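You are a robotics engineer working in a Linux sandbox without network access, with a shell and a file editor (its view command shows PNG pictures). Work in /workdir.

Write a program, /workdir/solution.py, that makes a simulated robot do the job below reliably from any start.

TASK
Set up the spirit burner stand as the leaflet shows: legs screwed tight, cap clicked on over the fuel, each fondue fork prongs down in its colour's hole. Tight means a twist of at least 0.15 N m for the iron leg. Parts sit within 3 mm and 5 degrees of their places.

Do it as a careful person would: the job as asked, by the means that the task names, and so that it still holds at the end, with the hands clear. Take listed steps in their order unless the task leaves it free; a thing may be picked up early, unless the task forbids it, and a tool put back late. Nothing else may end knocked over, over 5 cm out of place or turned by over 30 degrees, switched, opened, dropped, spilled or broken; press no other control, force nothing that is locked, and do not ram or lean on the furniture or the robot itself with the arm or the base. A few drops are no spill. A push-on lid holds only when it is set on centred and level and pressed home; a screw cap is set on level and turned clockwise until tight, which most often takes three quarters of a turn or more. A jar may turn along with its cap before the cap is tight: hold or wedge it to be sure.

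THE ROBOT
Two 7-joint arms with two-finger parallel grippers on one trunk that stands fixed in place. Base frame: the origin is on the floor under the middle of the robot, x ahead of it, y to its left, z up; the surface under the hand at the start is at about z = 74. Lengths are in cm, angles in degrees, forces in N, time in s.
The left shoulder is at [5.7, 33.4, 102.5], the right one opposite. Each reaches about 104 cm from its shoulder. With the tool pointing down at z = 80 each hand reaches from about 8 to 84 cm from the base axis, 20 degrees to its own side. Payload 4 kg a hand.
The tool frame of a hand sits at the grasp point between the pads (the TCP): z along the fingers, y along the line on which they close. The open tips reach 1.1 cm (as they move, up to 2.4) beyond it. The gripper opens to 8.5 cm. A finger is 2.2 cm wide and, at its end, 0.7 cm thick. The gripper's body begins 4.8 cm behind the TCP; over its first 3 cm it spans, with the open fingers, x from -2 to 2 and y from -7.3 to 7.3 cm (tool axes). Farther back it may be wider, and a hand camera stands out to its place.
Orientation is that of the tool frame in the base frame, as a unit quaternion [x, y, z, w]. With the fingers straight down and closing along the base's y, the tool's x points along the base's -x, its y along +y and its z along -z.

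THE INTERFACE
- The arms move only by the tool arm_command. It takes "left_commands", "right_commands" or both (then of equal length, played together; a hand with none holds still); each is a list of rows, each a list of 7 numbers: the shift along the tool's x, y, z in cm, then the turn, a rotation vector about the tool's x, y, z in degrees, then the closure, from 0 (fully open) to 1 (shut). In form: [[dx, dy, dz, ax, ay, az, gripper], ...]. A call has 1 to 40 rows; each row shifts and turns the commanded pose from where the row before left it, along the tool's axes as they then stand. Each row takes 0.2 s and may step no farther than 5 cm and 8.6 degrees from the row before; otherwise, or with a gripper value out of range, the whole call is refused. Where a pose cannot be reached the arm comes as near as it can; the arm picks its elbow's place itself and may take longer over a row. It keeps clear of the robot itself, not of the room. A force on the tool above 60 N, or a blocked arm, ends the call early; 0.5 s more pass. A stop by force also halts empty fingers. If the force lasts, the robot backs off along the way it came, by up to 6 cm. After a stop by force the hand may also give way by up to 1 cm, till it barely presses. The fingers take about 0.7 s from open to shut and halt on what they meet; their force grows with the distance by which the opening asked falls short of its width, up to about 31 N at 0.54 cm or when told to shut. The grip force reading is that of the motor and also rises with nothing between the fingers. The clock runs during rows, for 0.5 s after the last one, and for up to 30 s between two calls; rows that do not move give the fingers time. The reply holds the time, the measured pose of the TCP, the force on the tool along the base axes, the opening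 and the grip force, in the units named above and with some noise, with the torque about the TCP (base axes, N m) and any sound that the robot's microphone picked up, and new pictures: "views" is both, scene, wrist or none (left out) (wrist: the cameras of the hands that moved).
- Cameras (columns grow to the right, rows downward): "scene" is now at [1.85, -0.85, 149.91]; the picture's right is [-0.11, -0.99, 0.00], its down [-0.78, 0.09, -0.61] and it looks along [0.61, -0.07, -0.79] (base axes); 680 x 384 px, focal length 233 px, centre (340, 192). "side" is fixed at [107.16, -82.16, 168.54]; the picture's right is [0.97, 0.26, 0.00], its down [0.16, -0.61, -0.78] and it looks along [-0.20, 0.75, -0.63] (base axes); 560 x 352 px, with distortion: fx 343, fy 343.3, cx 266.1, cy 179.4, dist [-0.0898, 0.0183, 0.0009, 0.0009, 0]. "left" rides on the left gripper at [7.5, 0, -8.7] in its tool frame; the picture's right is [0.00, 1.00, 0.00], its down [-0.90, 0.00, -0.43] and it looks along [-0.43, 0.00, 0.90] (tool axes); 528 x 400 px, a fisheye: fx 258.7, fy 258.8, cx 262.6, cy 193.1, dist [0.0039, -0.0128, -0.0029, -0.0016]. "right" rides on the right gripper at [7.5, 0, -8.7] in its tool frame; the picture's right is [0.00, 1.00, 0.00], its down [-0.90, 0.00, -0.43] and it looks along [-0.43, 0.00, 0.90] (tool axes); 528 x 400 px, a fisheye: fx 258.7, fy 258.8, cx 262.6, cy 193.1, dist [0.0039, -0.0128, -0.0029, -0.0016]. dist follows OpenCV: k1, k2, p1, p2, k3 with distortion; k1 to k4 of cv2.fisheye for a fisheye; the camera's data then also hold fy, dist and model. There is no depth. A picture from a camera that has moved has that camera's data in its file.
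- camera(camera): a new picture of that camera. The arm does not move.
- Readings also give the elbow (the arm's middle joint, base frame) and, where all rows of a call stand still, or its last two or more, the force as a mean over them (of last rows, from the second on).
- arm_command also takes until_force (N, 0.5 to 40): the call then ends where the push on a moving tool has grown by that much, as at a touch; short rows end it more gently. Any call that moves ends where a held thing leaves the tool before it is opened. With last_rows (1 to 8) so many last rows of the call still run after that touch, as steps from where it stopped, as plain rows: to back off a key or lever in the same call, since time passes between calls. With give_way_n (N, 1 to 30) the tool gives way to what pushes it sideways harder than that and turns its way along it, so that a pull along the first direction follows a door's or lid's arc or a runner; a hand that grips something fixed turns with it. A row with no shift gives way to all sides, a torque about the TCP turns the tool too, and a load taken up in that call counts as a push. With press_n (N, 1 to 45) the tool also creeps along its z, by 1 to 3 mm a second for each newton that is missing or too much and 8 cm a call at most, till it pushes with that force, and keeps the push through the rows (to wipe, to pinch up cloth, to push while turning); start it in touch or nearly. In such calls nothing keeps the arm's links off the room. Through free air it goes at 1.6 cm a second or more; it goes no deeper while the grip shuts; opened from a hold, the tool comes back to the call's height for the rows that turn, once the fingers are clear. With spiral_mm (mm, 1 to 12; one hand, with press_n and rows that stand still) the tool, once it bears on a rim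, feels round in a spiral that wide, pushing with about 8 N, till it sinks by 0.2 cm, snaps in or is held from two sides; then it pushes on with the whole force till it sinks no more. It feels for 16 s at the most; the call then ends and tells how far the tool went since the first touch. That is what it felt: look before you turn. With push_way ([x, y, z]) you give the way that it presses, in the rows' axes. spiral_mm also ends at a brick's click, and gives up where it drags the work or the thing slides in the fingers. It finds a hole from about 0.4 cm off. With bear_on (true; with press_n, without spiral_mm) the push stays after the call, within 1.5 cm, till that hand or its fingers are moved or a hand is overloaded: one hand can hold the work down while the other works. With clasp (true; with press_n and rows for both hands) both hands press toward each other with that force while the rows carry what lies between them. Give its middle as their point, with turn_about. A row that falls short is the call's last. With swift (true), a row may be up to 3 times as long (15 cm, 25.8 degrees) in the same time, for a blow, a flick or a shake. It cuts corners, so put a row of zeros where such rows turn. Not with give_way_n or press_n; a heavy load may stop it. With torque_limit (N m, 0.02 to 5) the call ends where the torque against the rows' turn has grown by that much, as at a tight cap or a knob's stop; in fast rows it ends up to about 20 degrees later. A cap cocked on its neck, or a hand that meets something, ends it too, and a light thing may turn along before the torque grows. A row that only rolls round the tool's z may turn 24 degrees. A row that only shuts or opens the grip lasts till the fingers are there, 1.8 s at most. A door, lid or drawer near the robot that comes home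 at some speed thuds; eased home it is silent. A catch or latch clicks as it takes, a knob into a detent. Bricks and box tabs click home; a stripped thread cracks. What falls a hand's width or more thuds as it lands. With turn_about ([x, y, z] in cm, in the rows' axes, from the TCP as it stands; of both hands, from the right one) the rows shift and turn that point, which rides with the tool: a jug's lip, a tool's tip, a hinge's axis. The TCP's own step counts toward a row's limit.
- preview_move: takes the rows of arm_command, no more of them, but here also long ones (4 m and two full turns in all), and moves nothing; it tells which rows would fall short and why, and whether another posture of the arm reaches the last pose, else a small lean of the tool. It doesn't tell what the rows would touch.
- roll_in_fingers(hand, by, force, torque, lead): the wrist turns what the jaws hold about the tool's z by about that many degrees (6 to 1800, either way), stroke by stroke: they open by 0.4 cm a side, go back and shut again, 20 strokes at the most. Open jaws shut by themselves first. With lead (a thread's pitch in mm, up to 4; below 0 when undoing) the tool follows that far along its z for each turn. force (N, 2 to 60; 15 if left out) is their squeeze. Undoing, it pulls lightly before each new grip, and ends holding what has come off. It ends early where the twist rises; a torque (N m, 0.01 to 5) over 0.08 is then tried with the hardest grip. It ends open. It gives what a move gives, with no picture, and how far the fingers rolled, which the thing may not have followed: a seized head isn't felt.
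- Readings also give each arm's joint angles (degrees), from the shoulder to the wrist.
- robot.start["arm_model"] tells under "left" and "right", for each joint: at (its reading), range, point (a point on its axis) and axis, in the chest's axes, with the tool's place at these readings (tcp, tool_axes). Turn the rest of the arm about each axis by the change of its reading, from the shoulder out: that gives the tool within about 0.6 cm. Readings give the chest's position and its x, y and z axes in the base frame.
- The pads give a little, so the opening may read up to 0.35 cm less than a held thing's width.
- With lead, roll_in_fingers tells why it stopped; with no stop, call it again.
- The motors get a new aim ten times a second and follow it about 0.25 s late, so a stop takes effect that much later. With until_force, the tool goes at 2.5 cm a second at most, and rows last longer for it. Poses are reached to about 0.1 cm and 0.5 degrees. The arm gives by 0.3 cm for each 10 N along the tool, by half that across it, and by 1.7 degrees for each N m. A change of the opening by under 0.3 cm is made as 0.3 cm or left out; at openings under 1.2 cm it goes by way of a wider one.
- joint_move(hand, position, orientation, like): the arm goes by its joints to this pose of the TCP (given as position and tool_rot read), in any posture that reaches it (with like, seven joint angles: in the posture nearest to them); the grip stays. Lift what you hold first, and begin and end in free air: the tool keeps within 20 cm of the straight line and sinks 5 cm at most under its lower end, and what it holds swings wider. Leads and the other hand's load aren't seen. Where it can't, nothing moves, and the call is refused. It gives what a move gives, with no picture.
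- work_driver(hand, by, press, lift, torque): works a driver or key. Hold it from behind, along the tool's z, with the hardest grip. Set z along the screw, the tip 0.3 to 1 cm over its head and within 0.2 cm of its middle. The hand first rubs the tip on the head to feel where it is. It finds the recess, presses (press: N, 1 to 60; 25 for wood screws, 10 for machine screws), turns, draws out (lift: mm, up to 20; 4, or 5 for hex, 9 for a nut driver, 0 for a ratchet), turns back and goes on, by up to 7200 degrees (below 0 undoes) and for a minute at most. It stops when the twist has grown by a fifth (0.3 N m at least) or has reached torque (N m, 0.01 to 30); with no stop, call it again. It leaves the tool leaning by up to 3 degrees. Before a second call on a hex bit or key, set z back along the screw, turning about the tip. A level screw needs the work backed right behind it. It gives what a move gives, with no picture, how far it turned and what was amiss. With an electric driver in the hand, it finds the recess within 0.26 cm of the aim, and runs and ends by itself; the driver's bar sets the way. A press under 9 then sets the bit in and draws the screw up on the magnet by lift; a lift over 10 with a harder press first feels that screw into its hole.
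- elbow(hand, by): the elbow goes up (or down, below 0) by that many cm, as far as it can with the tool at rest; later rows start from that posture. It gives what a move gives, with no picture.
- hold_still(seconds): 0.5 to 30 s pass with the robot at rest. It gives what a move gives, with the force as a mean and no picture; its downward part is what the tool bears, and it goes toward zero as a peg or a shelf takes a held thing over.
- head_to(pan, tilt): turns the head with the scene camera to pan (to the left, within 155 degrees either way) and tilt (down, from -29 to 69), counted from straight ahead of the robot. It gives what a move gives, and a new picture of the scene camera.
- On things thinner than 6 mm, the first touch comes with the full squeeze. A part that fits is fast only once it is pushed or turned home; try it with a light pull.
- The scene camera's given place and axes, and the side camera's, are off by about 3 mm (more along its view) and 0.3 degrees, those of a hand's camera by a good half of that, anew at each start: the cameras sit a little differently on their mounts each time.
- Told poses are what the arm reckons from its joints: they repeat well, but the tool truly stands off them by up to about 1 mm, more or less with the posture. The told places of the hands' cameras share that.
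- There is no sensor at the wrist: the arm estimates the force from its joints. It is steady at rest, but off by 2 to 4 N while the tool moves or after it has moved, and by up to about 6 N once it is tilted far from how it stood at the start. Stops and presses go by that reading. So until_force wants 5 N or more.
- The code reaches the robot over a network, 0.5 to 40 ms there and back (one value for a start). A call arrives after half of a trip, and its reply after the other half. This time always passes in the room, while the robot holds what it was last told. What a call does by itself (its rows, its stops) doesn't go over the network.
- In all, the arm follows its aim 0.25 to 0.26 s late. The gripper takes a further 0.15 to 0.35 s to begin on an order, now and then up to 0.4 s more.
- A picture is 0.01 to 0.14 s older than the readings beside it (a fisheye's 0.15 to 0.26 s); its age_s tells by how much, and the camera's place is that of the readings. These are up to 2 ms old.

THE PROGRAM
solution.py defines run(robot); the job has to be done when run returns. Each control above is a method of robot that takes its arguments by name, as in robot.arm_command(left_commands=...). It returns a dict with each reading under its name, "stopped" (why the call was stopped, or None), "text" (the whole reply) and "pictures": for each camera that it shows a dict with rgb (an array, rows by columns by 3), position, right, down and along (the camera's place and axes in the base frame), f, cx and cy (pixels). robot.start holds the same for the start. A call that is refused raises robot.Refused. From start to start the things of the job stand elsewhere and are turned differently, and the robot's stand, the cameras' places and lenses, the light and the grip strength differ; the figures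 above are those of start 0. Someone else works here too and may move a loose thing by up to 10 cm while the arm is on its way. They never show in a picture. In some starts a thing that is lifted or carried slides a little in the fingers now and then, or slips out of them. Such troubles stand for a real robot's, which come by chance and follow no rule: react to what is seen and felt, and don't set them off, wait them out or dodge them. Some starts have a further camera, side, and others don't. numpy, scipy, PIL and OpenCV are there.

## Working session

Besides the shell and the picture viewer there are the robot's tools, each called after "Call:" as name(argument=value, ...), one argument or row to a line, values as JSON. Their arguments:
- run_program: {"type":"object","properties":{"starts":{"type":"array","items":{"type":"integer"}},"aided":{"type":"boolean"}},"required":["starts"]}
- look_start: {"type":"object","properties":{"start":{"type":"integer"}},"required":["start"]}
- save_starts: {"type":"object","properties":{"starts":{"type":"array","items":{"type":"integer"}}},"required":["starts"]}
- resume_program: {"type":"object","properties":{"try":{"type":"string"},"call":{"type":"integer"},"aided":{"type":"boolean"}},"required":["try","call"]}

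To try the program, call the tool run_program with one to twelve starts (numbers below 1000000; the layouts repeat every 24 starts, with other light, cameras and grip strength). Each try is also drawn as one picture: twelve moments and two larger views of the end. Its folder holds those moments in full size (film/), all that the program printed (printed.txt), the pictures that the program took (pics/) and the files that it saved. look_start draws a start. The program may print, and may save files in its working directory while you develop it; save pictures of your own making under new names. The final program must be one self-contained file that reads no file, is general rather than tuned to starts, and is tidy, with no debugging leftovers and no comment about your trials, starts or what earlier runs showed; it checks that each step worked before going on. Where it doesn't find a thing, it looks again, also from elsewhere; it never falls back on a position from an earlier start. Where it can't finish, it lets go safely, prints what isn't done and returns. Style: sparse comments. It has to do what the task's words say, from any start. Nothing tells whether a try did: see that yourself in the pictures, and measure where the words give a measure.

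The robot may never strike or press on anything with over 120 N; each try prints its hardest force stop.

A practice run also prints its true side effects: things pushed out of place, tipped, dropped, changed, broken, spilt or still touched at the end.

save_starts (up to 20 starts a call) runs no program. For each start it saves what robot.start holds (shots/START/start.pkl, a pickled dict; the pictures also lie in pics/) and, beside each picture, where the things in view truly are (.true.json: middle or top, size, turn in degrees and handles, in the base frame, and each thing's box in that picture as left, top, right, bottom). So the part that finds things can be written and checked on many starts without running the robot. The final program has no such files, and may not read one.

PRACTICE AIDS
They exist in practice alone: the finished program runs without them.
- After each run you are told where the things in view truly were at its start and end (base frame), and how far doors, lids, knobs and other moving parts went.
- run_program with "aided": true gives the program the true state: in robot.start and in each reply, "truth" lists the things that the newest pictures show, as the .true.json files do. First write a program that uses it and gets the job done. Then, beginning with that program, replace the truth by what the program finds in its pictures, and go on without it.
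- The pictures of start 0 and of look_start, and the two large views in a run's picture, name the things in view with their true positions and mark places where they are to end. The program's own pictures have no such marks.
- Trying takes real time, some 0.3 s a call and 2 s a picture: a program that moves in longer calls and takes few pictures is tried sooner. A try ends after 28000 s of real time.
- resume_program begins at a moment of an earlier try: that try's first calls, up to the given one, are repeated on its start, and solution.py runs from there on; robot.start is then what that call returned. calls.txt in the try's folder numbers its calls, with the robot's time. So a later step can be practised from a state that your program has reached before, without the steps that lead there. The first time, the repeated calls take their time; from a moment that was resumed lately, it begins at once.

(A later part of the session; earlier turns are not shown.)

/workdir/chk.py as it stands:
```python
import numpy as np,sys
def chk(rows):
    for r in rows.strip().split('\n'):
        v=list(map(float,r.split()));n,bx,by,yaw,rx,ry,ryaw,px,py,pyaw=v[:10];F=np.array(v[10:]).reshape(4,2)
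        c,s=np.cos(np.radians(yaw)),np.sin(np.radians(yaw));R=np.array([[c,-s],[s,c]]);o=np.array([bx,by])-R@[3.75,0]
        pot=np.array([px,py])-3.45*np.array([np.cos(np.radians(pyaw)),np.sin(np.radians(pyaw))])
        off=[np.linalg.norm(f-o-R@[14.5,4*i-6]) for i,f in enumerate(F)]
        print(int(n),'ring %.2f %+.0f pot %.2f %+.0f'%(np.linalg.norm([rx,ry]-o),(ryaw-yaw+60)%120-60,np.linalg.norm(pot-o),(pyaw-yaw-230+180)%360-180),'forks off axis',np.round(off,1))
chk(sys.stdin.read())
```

Call:
run_program(
  starts=[260,261,262,263,264,265,266,267,268,269,270,271],
)

```text
start 260: the program ran to its end; ended at 1785 s after 979 calls; force stops 0; side effects: none; picture: runs/070_start260/film.png
truly, at the start (base frame, cm): fondue board middle [53.6, -7.4, 77.5], turned -41.0 degrees; burner cup middle [73.7, -49.6, 75.2], turned -74.0 degrees; fuel tin middle [71.9, -42.0, 75.4], turned 114.0 degrees; pot ring middle [61.5, 35.0, 74.7], turned -112.0 degrees; small caquelon middle [85.5, 29.9, 77.4], turned 86.0 degrees; red dipping fork middle [55.1, -29.1, 76.1], turned -89.0 degrees; yellow dipping fork middle [55.1, -33.3, 76.1], turned -89.0 degrees; green dipping fork middle [55.2, -37.5, 76.1], turned -89.0 degrees; blue dipping fork middle [55.2, -41.7, 76.1], turned -89.0 degrees; iron leg middle [56.6, 17.3, 75.3], turned 142.0 degrees; iron leg middle [42.7, 20.1, 75.3], turned 105.0 degrees; iron leg middle [69.6, 19.7, 75.3], turned 162.0 degrees; burner cap middle [75.9, -31.6, 75.1], turned -129.0 degrees; fork rest middle [53.2, -35.4, 75.0], turned -89.0 degrees
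truly, at the end (base frame, cm): fondue board middle [53.4, -7.3, 77.5], turned -41.0 degrees; burner cup middle [50.6, -4.9, 77.2], turned 60.0 degrees; fuel tin middle [50.5, -4.9, 77.8], turned 158.0 degrees; pot ring middle [50.5, -4.8, 85.3], turned -161.0 degrees; small caquelon middle [47.1, -5.3, 88.9], turned -171.0 degrees; red dipping fork middle [58.2, -18.9, 87.0], turned 94.0 degrees; yellow dipping fork middle [60.0, -16.6, 87.0], turned -12.0 degrees; green dipping fork middle [63.3, -12.5, 87.0], turned 49.0 degrees; blue dipping fork middle [65.8, -10.4, 87.0], turned 34.0 degrees; iron leg middle [44.3, -3.6, 80.7], turned 81.0 degrees; iron leg middle [54.8, 0.0, 80.7], turned 82.0 degrees; iron leg middle [52.7, -10.9, 80.7], turned 75.0 degrees; burner cap middle [50.6, -4.9, 78.5], turned -90.0 degrees; fork rest middle [53.2, -35.4, 75.0], turned -89.0 degrees
119 s: the burner cup has moved
814 s: the leg 3 has slid too far to be screwed in
858 s: the leg 3 is caught on something
1612 s: the blue fork slipped out of the fingers

start 261: the program ran to its end; ended at 1541 s after 833 calls; force stops 0; side effects: none; picture: runs/070_start261/film.png
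truly, at the start (base frame, cm): fondue board middle [54.8, -5.7, 77.5], turned 172.0 degrees; burner cup middle [81.1, -11.9, 75.2], turned 136.0 degrees; fuel tin middle [83.7, -32.5, 75.4], turned -163.0 degrees; pot ring middle [54.0, 41.5, 74.7], turned -31.0 degrees; small caquelon middle [83.2, 36.3, 77.4], turned -102.0 degrees; red dipping fork middle [68.2, -22.9, 76.1], turned -90.0 degrees; yellow dipping fork middle [68.2, -27.1, 76.1], turned -90.0 degrees; green dipping fork middle [68.2, -31.3, 76.1], turned -90.0 degrees; blue dipping fork middle [68.2, -35.5, 76.1], turned -90.0 degrees; iron leg middle [62.0, 17.1, 75.3], turned 161.0 degrees; iron leg middle [44.9, 16.7, 75.3], turned 170.0 degrees; iron leg middle [75.2, 14.3, 75.3], turned -107.0 degrees; burner cap middle [60.3, -46.5, 75.1], turned -41.0 degrees; fork rest middle [66.2, -29.2, 75.0], turned -90.0 degrees
truly, at the end (base frame, cm): fondue board middle [54.6, -5.6, 77.5], turned 173.0 degrees; burner cup middle [58.3, -6.0, 77.2], turned -127.0 degrees; fuel tin middle [58.4, -5.9, 77.8], turned -52.0 degrees; pot ring middle [58.4, -6.0, 85.3], turned 53.0 degrees; small caquelon middle [60.9, -3.7, 88.9], turned 43.0 degrees; red dipping fork middle [45.2, 2.1, 87.0], turned 127.0 degrees; yellow dipping fork middle [44.7, -1.9, 87.0], turned 127.0 degrees; green dipping fork middle [44.1, -6.0, 87.0], turned 113.0 degrees; blue dipping fork middle [43.0, -9.6, 87.0], turned -157.0 degrees; iron leg middle [64.3, -3.6, 80.7], turned 166.0 degrees; iron leg middle [57.5, -12.4, 80.7], turned 164.0 degrees; iron leg middle [53.3, -2.2, 80.7], turned 165.0 degrees; burner cap middle [58.3, -6.0, 78.5], turned -6.0 degrees
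325 s: the leg 1 is caught on something
551 s: the leg 2 slipped out of the fingers

start 262: the program ran to its end; ended at 1462 s after 737 calls; force stops 0; side effects: none; picture: runs/070_start262/film.png
truly, at the start (base frame, cm): fondue board middle [59.9, 4.0, 77.5], turned 89.0 degrees; burner cup middle [76.8, 17.6, 75.2], turned -137.0 degrees; fuel tin middle [76.6, -3.9, 75.4], turned 41.0 degrees; pot ring middle [61.4, 38.8, 74.7], turned -86.0 degrees; small caquelon middle [85.4, 44.6, 77.4], turned 123.0 degrees; red dipping fork middle [54.3, -19.4, 76.1], turned -112.0 degrees; yellow dipping fork middle [52.7, -23.3, 76.1], turned -112.0 degrees; green dipping fork middle [51.1, -27.1, 76.1], turned -112.0 degrees; blue dipping fork middle [49.5, -31.0, 76.1], turned -112.0 degrees; iron leg middle [38.0, 19.5, 75.3], turned -150.0 degrees; iron leg middle [65.4, 24.0, 75.3], turned 173.0 degrees; iron leg middle [42.3, 7.9, 75.3], turned 116.0 degrees; burner cap middle [75.4, -38.4, 75.1], turned -9.0 degrees; fork rest middle [50.0, -24.4, 75.0], turned -112.0 degrees
truly, at the end (base frame, cm): fondue board middle [58.6, 3.8, 77.5], turned 86.0 degrees; burner cup middle [58.4, 0.1, 77.2], turned -155.0 degrees; fuel tin middle [58.4, 0.2, 77.8], turned 97.0 degrees; pot ring middle [58.3, 0.0, 85.3], turned -155.0 degrees; small caquelon middle [60.8, -2.5, 88.9], turned -45.0 degrees; red dipping fork middle [66.1, 14.3, 87.0], turned 115.0 degrees; yellow dipping fork middle [62.0, 14.6, 87.0], turned 115.0 degrees; green dipping fork middle [57.9, 15.0, 87.0], turned 130.0 degrees; blue dipping fork middle [54.1, 15.4, 87.0], turned 131.0 degrees; iron leg middle [52.0, 0.5, 80.7], turned -134.0 degrees; iron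 leg middle [61.1, -5.7, 80.7], turned 171.0 degrees; iron leg middle [62.0, 5.3, 80.7], turned -57.0 degrees; burner cap middle [58.4, 0.1, 78.5], turned 31.0 degrees

start 263: the program ran to its end; ended at 1512 s after 825 calls; force stops 0; side effects: none; picture: runs/070_start263/film.png
truly, at the start (base frame, cm): fondue board middle [61.6, 0.1, 77.5], turned -93.0 degrees; burner cup middle [90.8, -27.5, 75.2], turned -111.0 degrees; fuel tin middle [78.9, 3.8, 75.4], turned -11.0 degrees; pot ring middle [54.9, 41.3, 74.7], turned 47.0 degrees; small caquelon middle [80.9, 43.4, 77.4], turned -50.0 degrees; red dipping fork middle [64.8, -20.8, 76.1], turned -84.0 degrees; yellow dipping fork middle [65.2, -24.9, 76.1], turned -84.0 degrees; green dipping fork middle [65.6, -29.1, 76.1], turned -84.0 degrees; blue dipping fork middle [66.0, -33.3, 76.1], turned -84.0 degrees; iron leg middle [75.6, 19.5, 75.3], turned 86.0 degrees; iron leg middle [61.0, 25.3, 75.3], turned 159.0 degrees; iron leg middle [47.1, -1.3, 75.3], turned 98.0 degrees; burner cap middle [58.5, -43.6, 75.1], turned -58.0 degrees; fork rest middle [63.4, -27.2, 75.0], turned -84.0 degrees
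truly, at the end (base frame, cm): fondue board middle [61.5, 0.2, 77.5], turned -93.0 degrees; burner cup middle [61.8, 3.9, 77.2], turned 37.0 degrees; fuel tin middle [61.8, 3.9, 77.8], turned 17.0 degrees; pot ring middle [61.7, 3.9, 85.3], turned -94.0 degrees; small caquelon middle [59.1, 6.3, 88.9], turned 137.0 degrees; red dipping fork middle [54.5, -10.5, 87.0], turned 117.0 degrees; yellow dipping fork middle [58.8, -11.0, 87.0], turned -18.0 degrees; green dipping fork middle [63.0, -11.3, 87.0], turned -3.0 degrees; blue dipping fork middle [66.9, -10.3, 87.0], turned -167.0 degrees; iron leg middle [58.8, 9.6, 80.7], turned 77.0 degrees; iron leg middle [68.1, 3.6, 80.7], turned 78.0 degrees; iron leg middle [58.3, -1.5, 80.7], turned 78.0 degrees; burner cap middle [61.8, 3.9, 78.5], turned -16.0 degrees

start 264: the program ran to its end; ended at 1874 s after 1027 calls; force stops 0; side effects: none; picture: runs/070_start264/film.png
truly, at the start (base frame, cm): fondue board middle [65.8, 8.7, 77.5], turned -96.0 degrees; burner cup middle [77.0, -15.5, 75.2], turned -16.0 degrees; fuel tin middle [90.0, -22.5, 75.4], turned 110.0 degrees; pot ring middle [46.1, 37.5, 74.7], turned -126.0 degrees; small caquelon middle [80.3, 46.0, 77.4], turned -80.0 degrees; red dipping fork middle [58.4, -13.8, 76.1], turned -99.0 degrees; yellow dipping fork middle [57.7, -17.9, 76.1], turned -99.0 degrees; green dipping fork middle [57.0, -22.1, 76.1], turned -99.0 degrees; blue dipping fork middle [56.4, -26.2, 76.1], turned -99.0 degrees; iron leg middle [39.8, 18.7, 75.3], turned 48.0 degrees; iron leg middle [51.1, 5.3, 75.3], turned -99.0 degrees; iron leg middle [83.4, 14.3, 75.3], turned 69.0 degrees; burner cap middle [71.7, -33.8, 75.1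], turned 92.0 degrees; fork rest middle [55.4, -19.7, 75.0], turned -99.0 degrees
truly, at the end (base frame, cm): fondue board middle [64.8, 10.3, 77.5], turned -96.0 degrees; burner cup middle [65.2, 14.0, 77.2], turned 8.0 degrees; fuel tin middle [65.3, 14.0, 77.8], turned 124.0 degrees; pot ring middle [65.2, 14.0, 85.3], turned -96.0 degrees; small caquelon middle [62.7, 16.7, 88.9], turned 134.0 degrees; red dipping fork middle [57.5, 0.6, 87.0], turned 114.0 degrees; yellow dipping fork middle [61.5, -0.8, 87.0], turned -21.0 degrees; green dipping fork middle [65.4, -1.3, 87.0], turned -20.0 degrees; blue dipping fork middle [69.8, -1.6, 87.0], turned 10.0 degrees; iron leg middle [62.5, 19.8, 80.7], turned 77.0 degrees; iron leg middle [71.5, 13.4, 80.7], turned -132.0 degrees; iron leg middle [61.4, 8.8, 80.7], turned 55.0 degrees; burner cap middle [65.2, 14.0, 78.5], turned 68.0 degrees
1666 s: the fingers met something at the red fork

start 265: the program ran to its end; ended at 1242 s after 646 calls; force stops 0; side effects: none; picture: runs/070_start265/film.png
truly, at the start (base frame, cm): fondue board middle [58.1, -3.5, 77.5], turned -175.0 degrees; burner cup middle [50.7, 19.5, 75.2], turned 121.0 degrees; fuel tin middle [51.6, 28.1, 75.4], turned -75.0 degrees; pot ring middle [71.3, -48.3, 74.7], turned 60.0 degrees; small caquelon middle [40.2, -45.2, 77.4], turned -90.0 degrees; red dipping fork middle [68.8, 16.6, 76.1], turned 88.0 degrees; yellow dipping fork middle [68.9, 20.8, 76.1], turned 88.0 degrees; green dipping fork middle [69.1, 25.0, 76.1], turned 88.0 degrees; blue dipping fork middle [69.3, 29.2, 76.1], turned 88.0 degrees; iron leg middle [80.1, -8.4, 75.3], turned -12.0 degrees; iron leg middle [73.1, -30.0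, 75.3], turned -171.0 degrees; iron leg middle [54.1, -51.4, 75.3], turned -11.0 degrees; burner cap middle [39.9, 30.7, 75.1], turned 67.0 degrees; leaflet middle [31.1, -9.5, 87.3], turned 90.0 degrees; fork rest middle [71.0, 22.8, 75.0], turned 88.0 degrees
truly, at the end (base frame, cm): fondue board middle [58.1, -3.6, 77.5], turned -175.0 degrees; burner cup middle [61.9, -3.3, 77.2], turned 109.0 degrees; fuel tin middle [61.9, -3.2, 77.8], turned -84.0 degrees; pot ring middle [71.3, -48.3, 74.7], turned 60.0 degrees; small caquelon middle [40.2, -45.2, 77.4], turned -90.0 degrees; red dipping fork middle [68.8, 16.6, 76.1], turned 88.0 degrees; yellow dipping fork middle [68.9, 20.8, 76.1], turned 88.0 degrees; green dipping fork middle [69.1, 25.0, 76.1], turned 88.0 degrees; blue dipping fork middle [69.3, 29.2, 76.1], turned 88.0 degrees; iron leg middle [57.2, -14.6, 75.3], turned -87.0 degrees; iron leg middle [67.1, 0.3, 80.7], turned -89.0 degrees; iron leg middle [62.3, -9.7, 80.7], turned -70.0 degrees; burner cap middle [61.9, -3.3, 78.5], turned 25.0 degrees
247 s: the burner cap has moved
832 s: the leg 3 slipped out of the fingers
933 s: the leg 3 slipped out of the fingers
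958 s: no way is found to bring the leg 3 to its place
984 s: no way is found to bring the leg 3 to its place
1008 s: no way is found to bring the leg 3 to its place
1034 s: no way is found to bring the leg 3 to its place
1057 s: no way is found to bring the leg 3 to its place
1084 s: no way is found to bring the leg 3 to its place
1108 s: no way is found to bring the leg 3 to its place
1134 s: no way is found to bring the leg 3 to its place
1157 s: no way is found to bring the leg 3 to its place
1183 s: no way is found to bring the leg 3 to its place
1207 s: no way is found to bring the leg 3 to its place
1233 s: no way is found to bring the leg 3 to its place
Not done: fit the leg 3; fit the pot ring; fit the caquelon; fit the red fork; fit the yellow fork; fit the green fork; fit the blue fork; check the stand

start 266: the program ran to its end; ended at 1662 s after 906 calls; force stops 0; side effects: none; picture: runs/070_start266/film.png
truly, at the start (base frame, cm): fondue board middle [63.4, -2.4, 77.5], turned 91.0 degrees; burner cup middle [47.5, 2.6, 75.2], turned 8.0 degrees; fuel tin middle [44.1, 24.4, 75.4], turned -71.0 degrees; pot ring middle [76.3, -35.3, 74.7], turned 75.0 degrees; small caquelon middle [50.1, -42.6, 77.4], turned 84.0 degrees; red dipping fork middle [68.5, 18.2, 76.1], turned 73.0 degrees; yellow dipping fork middle [69.7, 22.2, 76.1], turned 73.0 degrees; green dipping fork middle [70.9, 26.2, 76.1], turned 73.0 degrees; blue dipping fork middle [72.1, 30.2, 76.1], turned 73.0 degrees; iron leg middle [78.1, -2.0, 75.3], turned -111.0 degrees; iron leg middle [82.0, -17.2, 75.3], turned -144.0 degrees; iron leg middle [69.1, -21.6, 75.3], turned 144.0 degrees; burner cap middle [57.2, 41.7, 75.1], turned -89.0 degrees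; leaflet middle [32.6, -2.9, 87.3], turned 90.0 degrees; fork rest middle [72.2, 23.6, 75.0], turned 73.0 degrees
truly, at the end (base frame, cm): fondue board middle [63.2, -2.4, 77.5], turned 90.0 degrees; burner cup middle [63.3, -6.2, 77.2], turned 23.0 degrees; fuel tin middle [63.2, -6.3, 77.8], turned -101.0 degrees; pot ring middle [63.2, -6.1, 85.3], turned 90.0 degrees; small caquelon middle [65.9, -8.3, 88.9], turned -40.0 degrees; red dipping fork middle [69.4, 7.6, 87.0], turned 16.0 degrees; yellow dipping fork middle [65.7, 8.6, 87.0], turned 121.0 degrees; green dipping fork middle [61.7, 8.6, 87.0], turned 119.0 degrees; blue dipping fork middle [57.6, 8.6, 87.0], turned 120.0 degrees; iron leg middle [56.8, -6.2, 80.7], turned -70.0 degrees; iron leg middle [66.4, -0.6, 80.7], turned -99.0 degrees; iron leg middle [66.4, -11.7, 80.7], turned -70.0 degrees; burner cap middle [63.3, -6.2, 78.5], turned -118.0 degrees

start 267: the program ran to its end; ended at 1670 s after 885 calls; force stops 0; side effects: none; picture: runs/070_start267/film.png
truly, at the start (base frame, cm): fondue board middle [56.3, 2.9, 77.5], turned 8.0 degrees; burner cup middle [78.4, -37.2, 75.2], turned 92.0 degrees; fuel tin middle [79.6, -16.5, 75.4], turned 102.0 degrees; pot ring middle [58.3, 41.0, 74.7], turned -94.0 degrees; small caquelon middle [81.6, 40.7, 77.4], turned -45.0 degrees; red dipping fork middle [53.4, -14.6, 76.1], turned -81.0 degrees; yellow dipping fork middle [54.0, -18.8, 76.1], turned -81.0 degrees; green dipping fork middle [54.7, -22.9, 76.1], turned -81.0 degrees; blue dipping fork middle [55.4, -27.1, 76.1], turned -81.0 degrees; iron leg middle [45.1, 19.1, 75.3], turned 104.0 degrees; iron leg middle [38.7, 22.7, 75.3],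 turned -70.0 degrees; iron leg middle [57.3, 21.3, 75.3], turned 48.0 degrees; burner cap middle [58.7, -43.9, 75.1], turned -179.0 degrees; fork rest middle [52.4, -21.2, 75.0], turned -81.0 degrees
truly, at the end (base frame, cm): fondue board middle [55.5, 3.3, 77.5], turned 7.0 degrees; burner cup middle [51.8, 2.9, 77.2], turned -171.0 degrees; fuel tin middle [51.6, 2.9, 77.8], turned -175.0 degrees; pot ring middle [51.8, 2.9, 85.3], turned -113.0 degrees; small caquelon middle [49.8, 0.0, 88.9], turned -123.0 degrees; red dipping fork middle [67.5, -1.1, 87.0], turned 112.0 degrees; yellow dipping fork middle [65.8, 2.8, 87.0], turned 40.0 degrees; green dipping fork middle [65.7, 6.0, 87.0], turned -23.0 degrees; blue dipping fork middle [64.9, 10.7, 87.0], turned -23.0 degrees; iron leg middle [46.6, -1.0, 80.7], turned -155.0 degrees; iron leg middle [51.0, 9.2, 80.7], turned 42.0 degrees; iron leg middle [57.6, 0.3, 80.7], turned 41.0 degrees; burner cap middle [51.8, 2.9, 78.5], turned -140.0 degrees

start 268: the program ran to its end; ended at 1484 s after 783 calls; force stops 0; side effects: none; picture: runs/070_start268/film.png
truly, at the start (base frame, cm): fondue board middle [59.6, 3.6, 77.5], turned 99.0 degrees; burner cup middle [55.0, -43.0, 75.2], turned -16.0 degrees; fuel tin middle [76.5, -41.8, 75.4], turned -121.0 degrees; pot ring middle [42.6, 35.4, 74.7], turned -12.0 degrees; small caquelon middle [75.9, 34.2, 77.4], turned -88.0 degrees; red dipping fork middle [61.9, -17.4, 76.1], turned -83.0 degrees; yellow dipping fork middle [62.4, -21.6, 76.1], turned -83.0 degrees; green dipping fork middle [62.9, -25.8, 76.1], turned -83.0 degrees; blue dipping fork middle [63.4, -29.9, 76.1], turned -83.0 degrees; iron leg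 middle [31.8, 8.1, 75.3], turned 48.0 degrees; iron leg middle [57.6, 35.7, 75.3], turned -67.0 degrees; iron leg middle [76.9, 13.4, 75.3], turned 9.0 degrees; burner cap middle [82.5, -27.8, 75.1], turned 145.0 degrees; fork rest middle [60.6, -23.9, 75.0], turned -83.0 degrees
truly, at the end (base frame, cm): fondue board middle [58.8, 3.6, 77.5], turned 98.0 degrees; burner cup middle [59.4, 0.0, 77.2], turned 25.0 degrees; fuel tin middle [59.5, 0.0, 77.8], turned -75.0 degrees; pot ring middle [59.4, 0.0, 85.3], turned 98.0 degrees; small caquelon middle [62.4, -1.9, 88.9], turned -31.0 degrees; red dipping fork middle [63.7, 15.5, 87.0], turned 128.0 degrees; yellow dipping fork middle [59.8, 14.9, 87.0], turned 128.0 degrees; green dipping fork middle [55.7, 14.3, 87.0], turned 129.0 degrees; blue dipping fork middle [51.9, 13.8, 87.0], turned 128.0 degrees; iron leg middle [63.3, -5.1, 80.7], turned -139.0 degrees; iron leg middle [53.0, -1.0, 80.7], turned 65.0 degrees; iron leg middle [61.7, 5.9, 80.7], turned 171.0 degrees; burner cap middle [59.4, 0.0, 78.5], turned -146.0 degrees

start 269: the program ran to its end; ended at 2044 s after 1168 calls; force stops 0; side effects: none; picture: runs/070_start269/film.png
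truly, at the start (base frame, cm): fondue board middle [70.9, -5.9, 77.5], turned -89.0 degrees; burner cup middle [66.7, 36.8, 75.2], turned -133.0 degrees; fuel tin middle [79.5, 28.2, 75.4], turned -79.0 degrees; pot ring middle [78.7, -38.4, 74.7], turned -8.0 degrees; small caquelon middle [43.7, -42.2, 77.4], turned -139.0 degrees; red dipping fork middle [60.7, 13.1, 76.1], turned 92.0 degrees; yellow dipping fork middle [60.5, 17.3, 76.1], turned 92.0 degrees; green dipping fork middle [60.4, 21.5, 76.1], turned 92.0 degrees; blue dipping fork middle [60.2, 25.7, 76.1], turned 92.0 degrees; iron leg middle [85.9, 10.8, 75.3], turned 60.0 degrees; iron leg middle [52.5, 1.5, 75.3], turned 107.0 degrees; iron leg middle [54.0, -13.4, 75.3], turned -127.0 degrees; burner cap middle [52.7, 35.0, 75.1], turned -125.0 degrees; leaflet middle [36.1, -4.5, 87.3], turned 90.0 degrees; fork rest middle [62.4, 19.4, 75.0], turned 92.0 degrees
truly, at the end (base frame, cm): fondue board middle [61.2, -6.9, 77.5], turned -68.0 degrees; burner cup middle [59.9, -3.5, 77.2], turned -174.0 degrees; fuel tin middle [59.9, -3.5, 77.8], turned -133.0 degrees; pot ring middle [59.9, -3.4, 85.3], turned 52.0 degrees; small caquelon middle [56.6, -2.2, 88.9], turned 162.0 degrees; red dipping fork middle [60.2, -19.2, 87.0], turned 83.0 degrees; yellow dipping fork middle [63.9, -17.7, 87.0], turned -8.0 degrees; green dipping fork middle [67.0, -16.8, 87.0], turned -8.0 degrees; blue dipping fork middle [70.8, -15.3, 87.0], turned 7.0 degrees; iron leg middle [54.8, 0.5, 80.7], turned 101.0 degrees; iron leg middle [65.8, -1.1, 80.7], turned 101.0 degrees; iron leg middle [58.9, -9.8, 80.7], turned -68.0 degrees; burner cap middle [59.9, -3.5, 78.5], turned -150.0 degrees
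1401 s: the red fork does not go into its place

start 270: the program ran to its end; ended at 1696 s after 961 calls; force stops 0; side effects: none; picture: runs/070_start270/film.png
truly, at the start (base frame, cm): fondue board middle [69.5, -4.2, 77.5], turned 90.0 degrees; burner cup middle [52.5, -1.7, 75.2], turned -62.0 degrees; fuel tin middle [74.5, 36.6, 75.4], turned -50.0 degrees; pot ring middle [86.1, -39.8, 74.7], turned -18.0 degrees; small caquelon middle [47.9, -48.2, 77.4], turned -46.0 degrees; red dipping fork middle [65.3, 15.1, 76.1], turned 98.0 degrees; yellow dipping fork middle [64.7, 19.3, 76.1], turned 98.0 degrees; green dipping fork middle [64.1, 23.5, 76.1], turned 98.0 degrees; blue dipping fork middle [63.5, 27.6, 76.1], turned 98.0 degrees; iron leg middle [68.2, -24.0, 75.3], turned -55.0 degrees; iron leg middle [51.5, -13.0, 75.3], turned -127.0 degrees; iron leg middle [88.6, -13.3, 75.3], turned 115.0 degrees; burner cap middle [46.5, 30.6, 75.1], turned 141.0 degrees; leaflet middle [36.1, -4.5, 87.3], turned 90.0 degrees; fork rest middle [66.4, 21.7, 75.0], turned 98.0 degrees
truly, at the end (base frame, cm): fondue board middle [65.9, -10.3, 77.5], turned 88.0 degrees; burner cup middle [65.8, -14.1, 77.2], turned -74.0 degrees; fuel tin middle [65.8, -14.2, 77.8], turned -124.0 degrees; pot ring middle [65.7, -14.1, 85.3], turned 88.0 degrees; small caquelon middle [68.3, -16.3, 88.9], turned -42.0 degrees; red dipping fork middle [72.3, -0.3, 87.0], turned 14.0 degrees; yellow dipping fork middle [68.7, 0.6, 87.0], turned 118.0 degrees; green dipping fork middle [64.7, 0.8, 87.0], turned 118.0 degrees; blue dipping fork middle [60.7, 0.9, 87.0], turned 118.0 degrees; iron leg middle [68.8, -19.7, 80.7], turned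 -107.0 degrees; iron leg middle [59.4, -13.9, 80.7], turned -103.0 degrees; iron leg middle [69.1, -8.6, 80.7], turned 76.0 degrees; burner cap middle [65.8, -14.1, 78.5], turned 63.0 degrees

start 271: the program ran to its end; ended at 1990 s after 1160 calls; force stops 0; side effects: none; picture: runs/070_start271/film.png
truly, at the start (base frame, cm): fondue board middle [81.9, -9.1, 77.5], turned -12.0 degrees; burner cup middle [52.9, 8.9, 75.2], turned -4.0 degrees; fuel tin middle [46.2, 12.6, 75.4], turned -13.0 degrees; pot ring middle [66.2, -48.0, 74.7], turned -4.0 degrees; small caquelon middle [47.9, -47.5, 77.4], turned 95.0 degrees; red dipping fork middle [68.9, 8.5, 76.1], turned 83.0 degrees; yellow dipping fork middle [69.4, 12.6, 76.1], turned 83.0 degrees; green dipping fork middle [69.9, 16.8, 76.1], turned 83.0 degrees; blue dipping fork middle [70.5, 21.0, 76.1], turned 83.0 degrees; iron leg middle [58.3, -10.3, 75.3], turned 113.0 degrees; iron leg middle [54.7, -22.5, 75.3], turned 38.0 degrees; iron leg middle [68.3, -32.5, 75.3], turned 13.0 degrees; burner cap middle [50.3, 21.8, 75.1], turned -122.0 degrees; leaflet middle [35.0, -13.4, 87.3], turned 86.0 degrees; fork rest middle [71.6, 14.5, 75.0], turned 83.0 degrees
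truly, at the end (base frame, cm): fondue board middle [69.3, -9.3, 77.5], turned -10.0 degrees; burner cup middle [65.6, -8.6, 77.2], turned -29.0 degrees; fuel tin middle [65.6, -8.5, 77.8], turned -36.0 degrees; pot ring middle [65.6, -8.5, 85.3], turned -10.0 degrees; small caquelon middle [62.8, -10.8, 88.9], turned -140.0 degrees; red dipping fork middle [78.7, -16.3, 87.0], turned 64.0 degrees; yellow dipping fork middle [80.2, -13.2, 87.0], turned 80.0 degrees; green dipping fork middle [80.8, -9.2, 87.0], turned 79.0 degrees; blue dipping fork middle [81.4, -5.5, 87.0], turned 65.0 degrees; iron leg middle [70.5, -12.7, 80.7], turned 21.0 degrees; iron leg middle [59.6, -10.8, 80.7], turned -65.0 degrees; iron leg middle [66.7, -2.3, 80.7], turned -171.0 degrees; burner cap middle [65.6, -8.6, 78.5], turned -148.0 degrees
345 s: the leg 1 has moved
428 s: the leg 1 is not where it was
```

```bash
cd /workdir && md5sum solution.py && cat src/*.py | md5sum && python chk.py <<'EOF'
260 53.4 -7.3 -41 50.5 -4.8 -161 47.1 -5.3 -171 58.2 -18.9 60.0 -16.6 63.3 -12.5 65.8 -10.4
261 54.6 -5.6 173 58.4 -6.0 53 60.9 -3.7 43 45.2 2.1 44.7 -1.9 44.1 -6.0 43.0 -9.6
262 58.6 3.8 86 58.3 0.0 -155 60.8 -2.5 -45 66.1 14.3 62.0 14.6 57.9 15.0 54.1 15.4
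263 61.5 0.2 -93 61.7 3.9 -94 59.1 6.3 137 54.5 -10.5 58.8 -11.0 63.0 -11.3 66.9 -10.3
264 64.8 10.3 -96 65.2 14.0 -96 62.7 16.7 134 57.5 0.6 61.5 -0.8 65.4 -1.3 69.8 -1.6
266 63.2 -2.4 90 63.2 -6.1 90 65.9 -8.3 -40 69.4 7.6 65.7 8.6 61.7 8.6 57.6 8.6
267 55.5 3.3 7 51.8 2.9 -113 49.8 0.0 -123 67.5 -1.1 65.8 2.8 65.7 6.0 64.9 10.7
268 58.8 3.6 98 59.4 0.0 98 62.4 -1.9 -31 63.7 15.5 59.8 14.9 55.7 14.3 51.9 13.8
269 61.2 -6.9 -68 59.9 -3.4 52 56.6 -2.2 162 60.2 -19.2 63.9 -17.7 67.0 -16.8 70.8 -15.3
270 65.9 -10.3 88 65.7 -14.1 88 68.3 -16.3 -42 72.3 -0.3 68.7 0.6 64.7 0.8 60.7 0.9
271 69.3 -9.3 -10 65.6 -8.5 -10 62.8 -10.8 -140 78.7 -16.3 80.2 -13.2 80.8 -9.2 81.4 -5.5
EOF
ls runs | tail -30; wc -l src/*.py
```

```text
810be98b41dec0b60f5c10420d97d0fd  solution.py
810be98b41dec0b60f5c10420d97d0fd  -
260 ring 0.08 +0 pot 0.10 +0 forks off axis [0.6 0.8 0.6 0.7]
261 ring 0.10 +0 pot 0.05 +0 forks off axis [0.7 0.7 0.5 0.7]
262 ring 0.07 -1 pot 0.12 -1 forks off axis [0.8 0.7 0.6 0.9]
263 ring 0.05 -1 pot 0.07 +0 forks off axis [0.5 0.6 0.7 0.6]
264 ring 0.03 +0 pot 0.21 +0 forks off axis [0.4 0.6 0.7 0.6]
266 ring 0.05 +0 pot 0.09 +0 forks off axis [0.8 0.6 0.6 0.5]
267 ring 0.06 +0 pot 0.11 +0 forks off axis [0.6 0.6 0.6 0.6]
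268 ring 0.14 +0 pot 0.12 +1 forks off axis [0.6 0.6 0.5 0.7]
269 ring 0.11 +0 pot 0.18 +0 forks off axis [0.5 0.5 0.7 0.7]
270 ring 0.09 +0 pot 0.07 +0 forks off axis [0.5 0.5 0.5 0.5]
271 ring 0.15 +0 pot 0.18 +0 forks off axis [0.8 0.7 0.6 0.5]
067_start251
067_start252
067_start253
067_start254
067_start255
067_start256
067_start257
067_start258
067_start259
068_start1152
068_start1155
068_start1157
068_start1160
068_start1163
068_start1166
068_start1169
068_start1172
069_start251
070_start260
070_start261
070_start262
070_start263
070_start264
070_start265
070_start266
070_start267
070_start268
070_start269
070_start270
070_start271
   111 src/a_base.py
    65 src/b_arm.py
   218 src/c_view.py
   128 src/c_wpaint.py
   109 src/d_solid.py
   637 src/e_parts.py
   226 src/f_plan.py
   158 src/g_arm.py
   300 src/h_sight.py
   259 src/i_choice.py
    94 src/j_finder.py
   139 src/k_handler.py
   311 src/l_job.py
     4 src/z_run.py
  2759 total
```

```bash
cd /workdir && cat runs/070_start265/printed.txt | head -60; ls runs/070_start265; ls runs/070_start265/pics | wc -l; ls runs/070_start265/pics | tail -20
```

```text
247 s: the burner cap has moved
832 s: the leg 3 slipped out of the fingers
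933 s: the leg 3 slipped out of the fingers
958 s: no way is found to bring the leg 3 to its place
984 s: no way is found to bring the leg 3 to its place
1008 s: no way is found to bring the leg 3 to its place
1034 s: no way is found to bring the leg 3 to its place
1057 s: no way is found to bring the leg 3 to its place
1084 s: no way is found to bring the leg 3 to its place
1108 s: no way is found to bring the leg 3 to its place
1134 s: no way is found to bring the leg 3 to its place
1157 s: no way is found to bring the leg 3 to its place
1183 s: no way is found to bring the leg 3 to its place
1207 s: no way is found to bring the leg 3 to its place
1233 s: no way is found to bring the leg 3 to its place
Not done: fit the leg 3; fit the pot ring; fit the caquelon; fit the red fork; fit the yellow fork; fit the green fork; fit the blue fork; check the stand
calls.txt
film
film.png
pics
printed.txt
solution.py
306
654_right.json
654_right.png
660_scene.json
660_scene.png
661_scene.json
661_scene.png
665_right.json
665_right.png
670_scene.json
670_scene.png
671_scene.json
671_scene.png
676_right.json
676_right.png
681_scene.json
681_scene.png
682_scene.json
682_scene.png
686_right.json
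686_right.png
```

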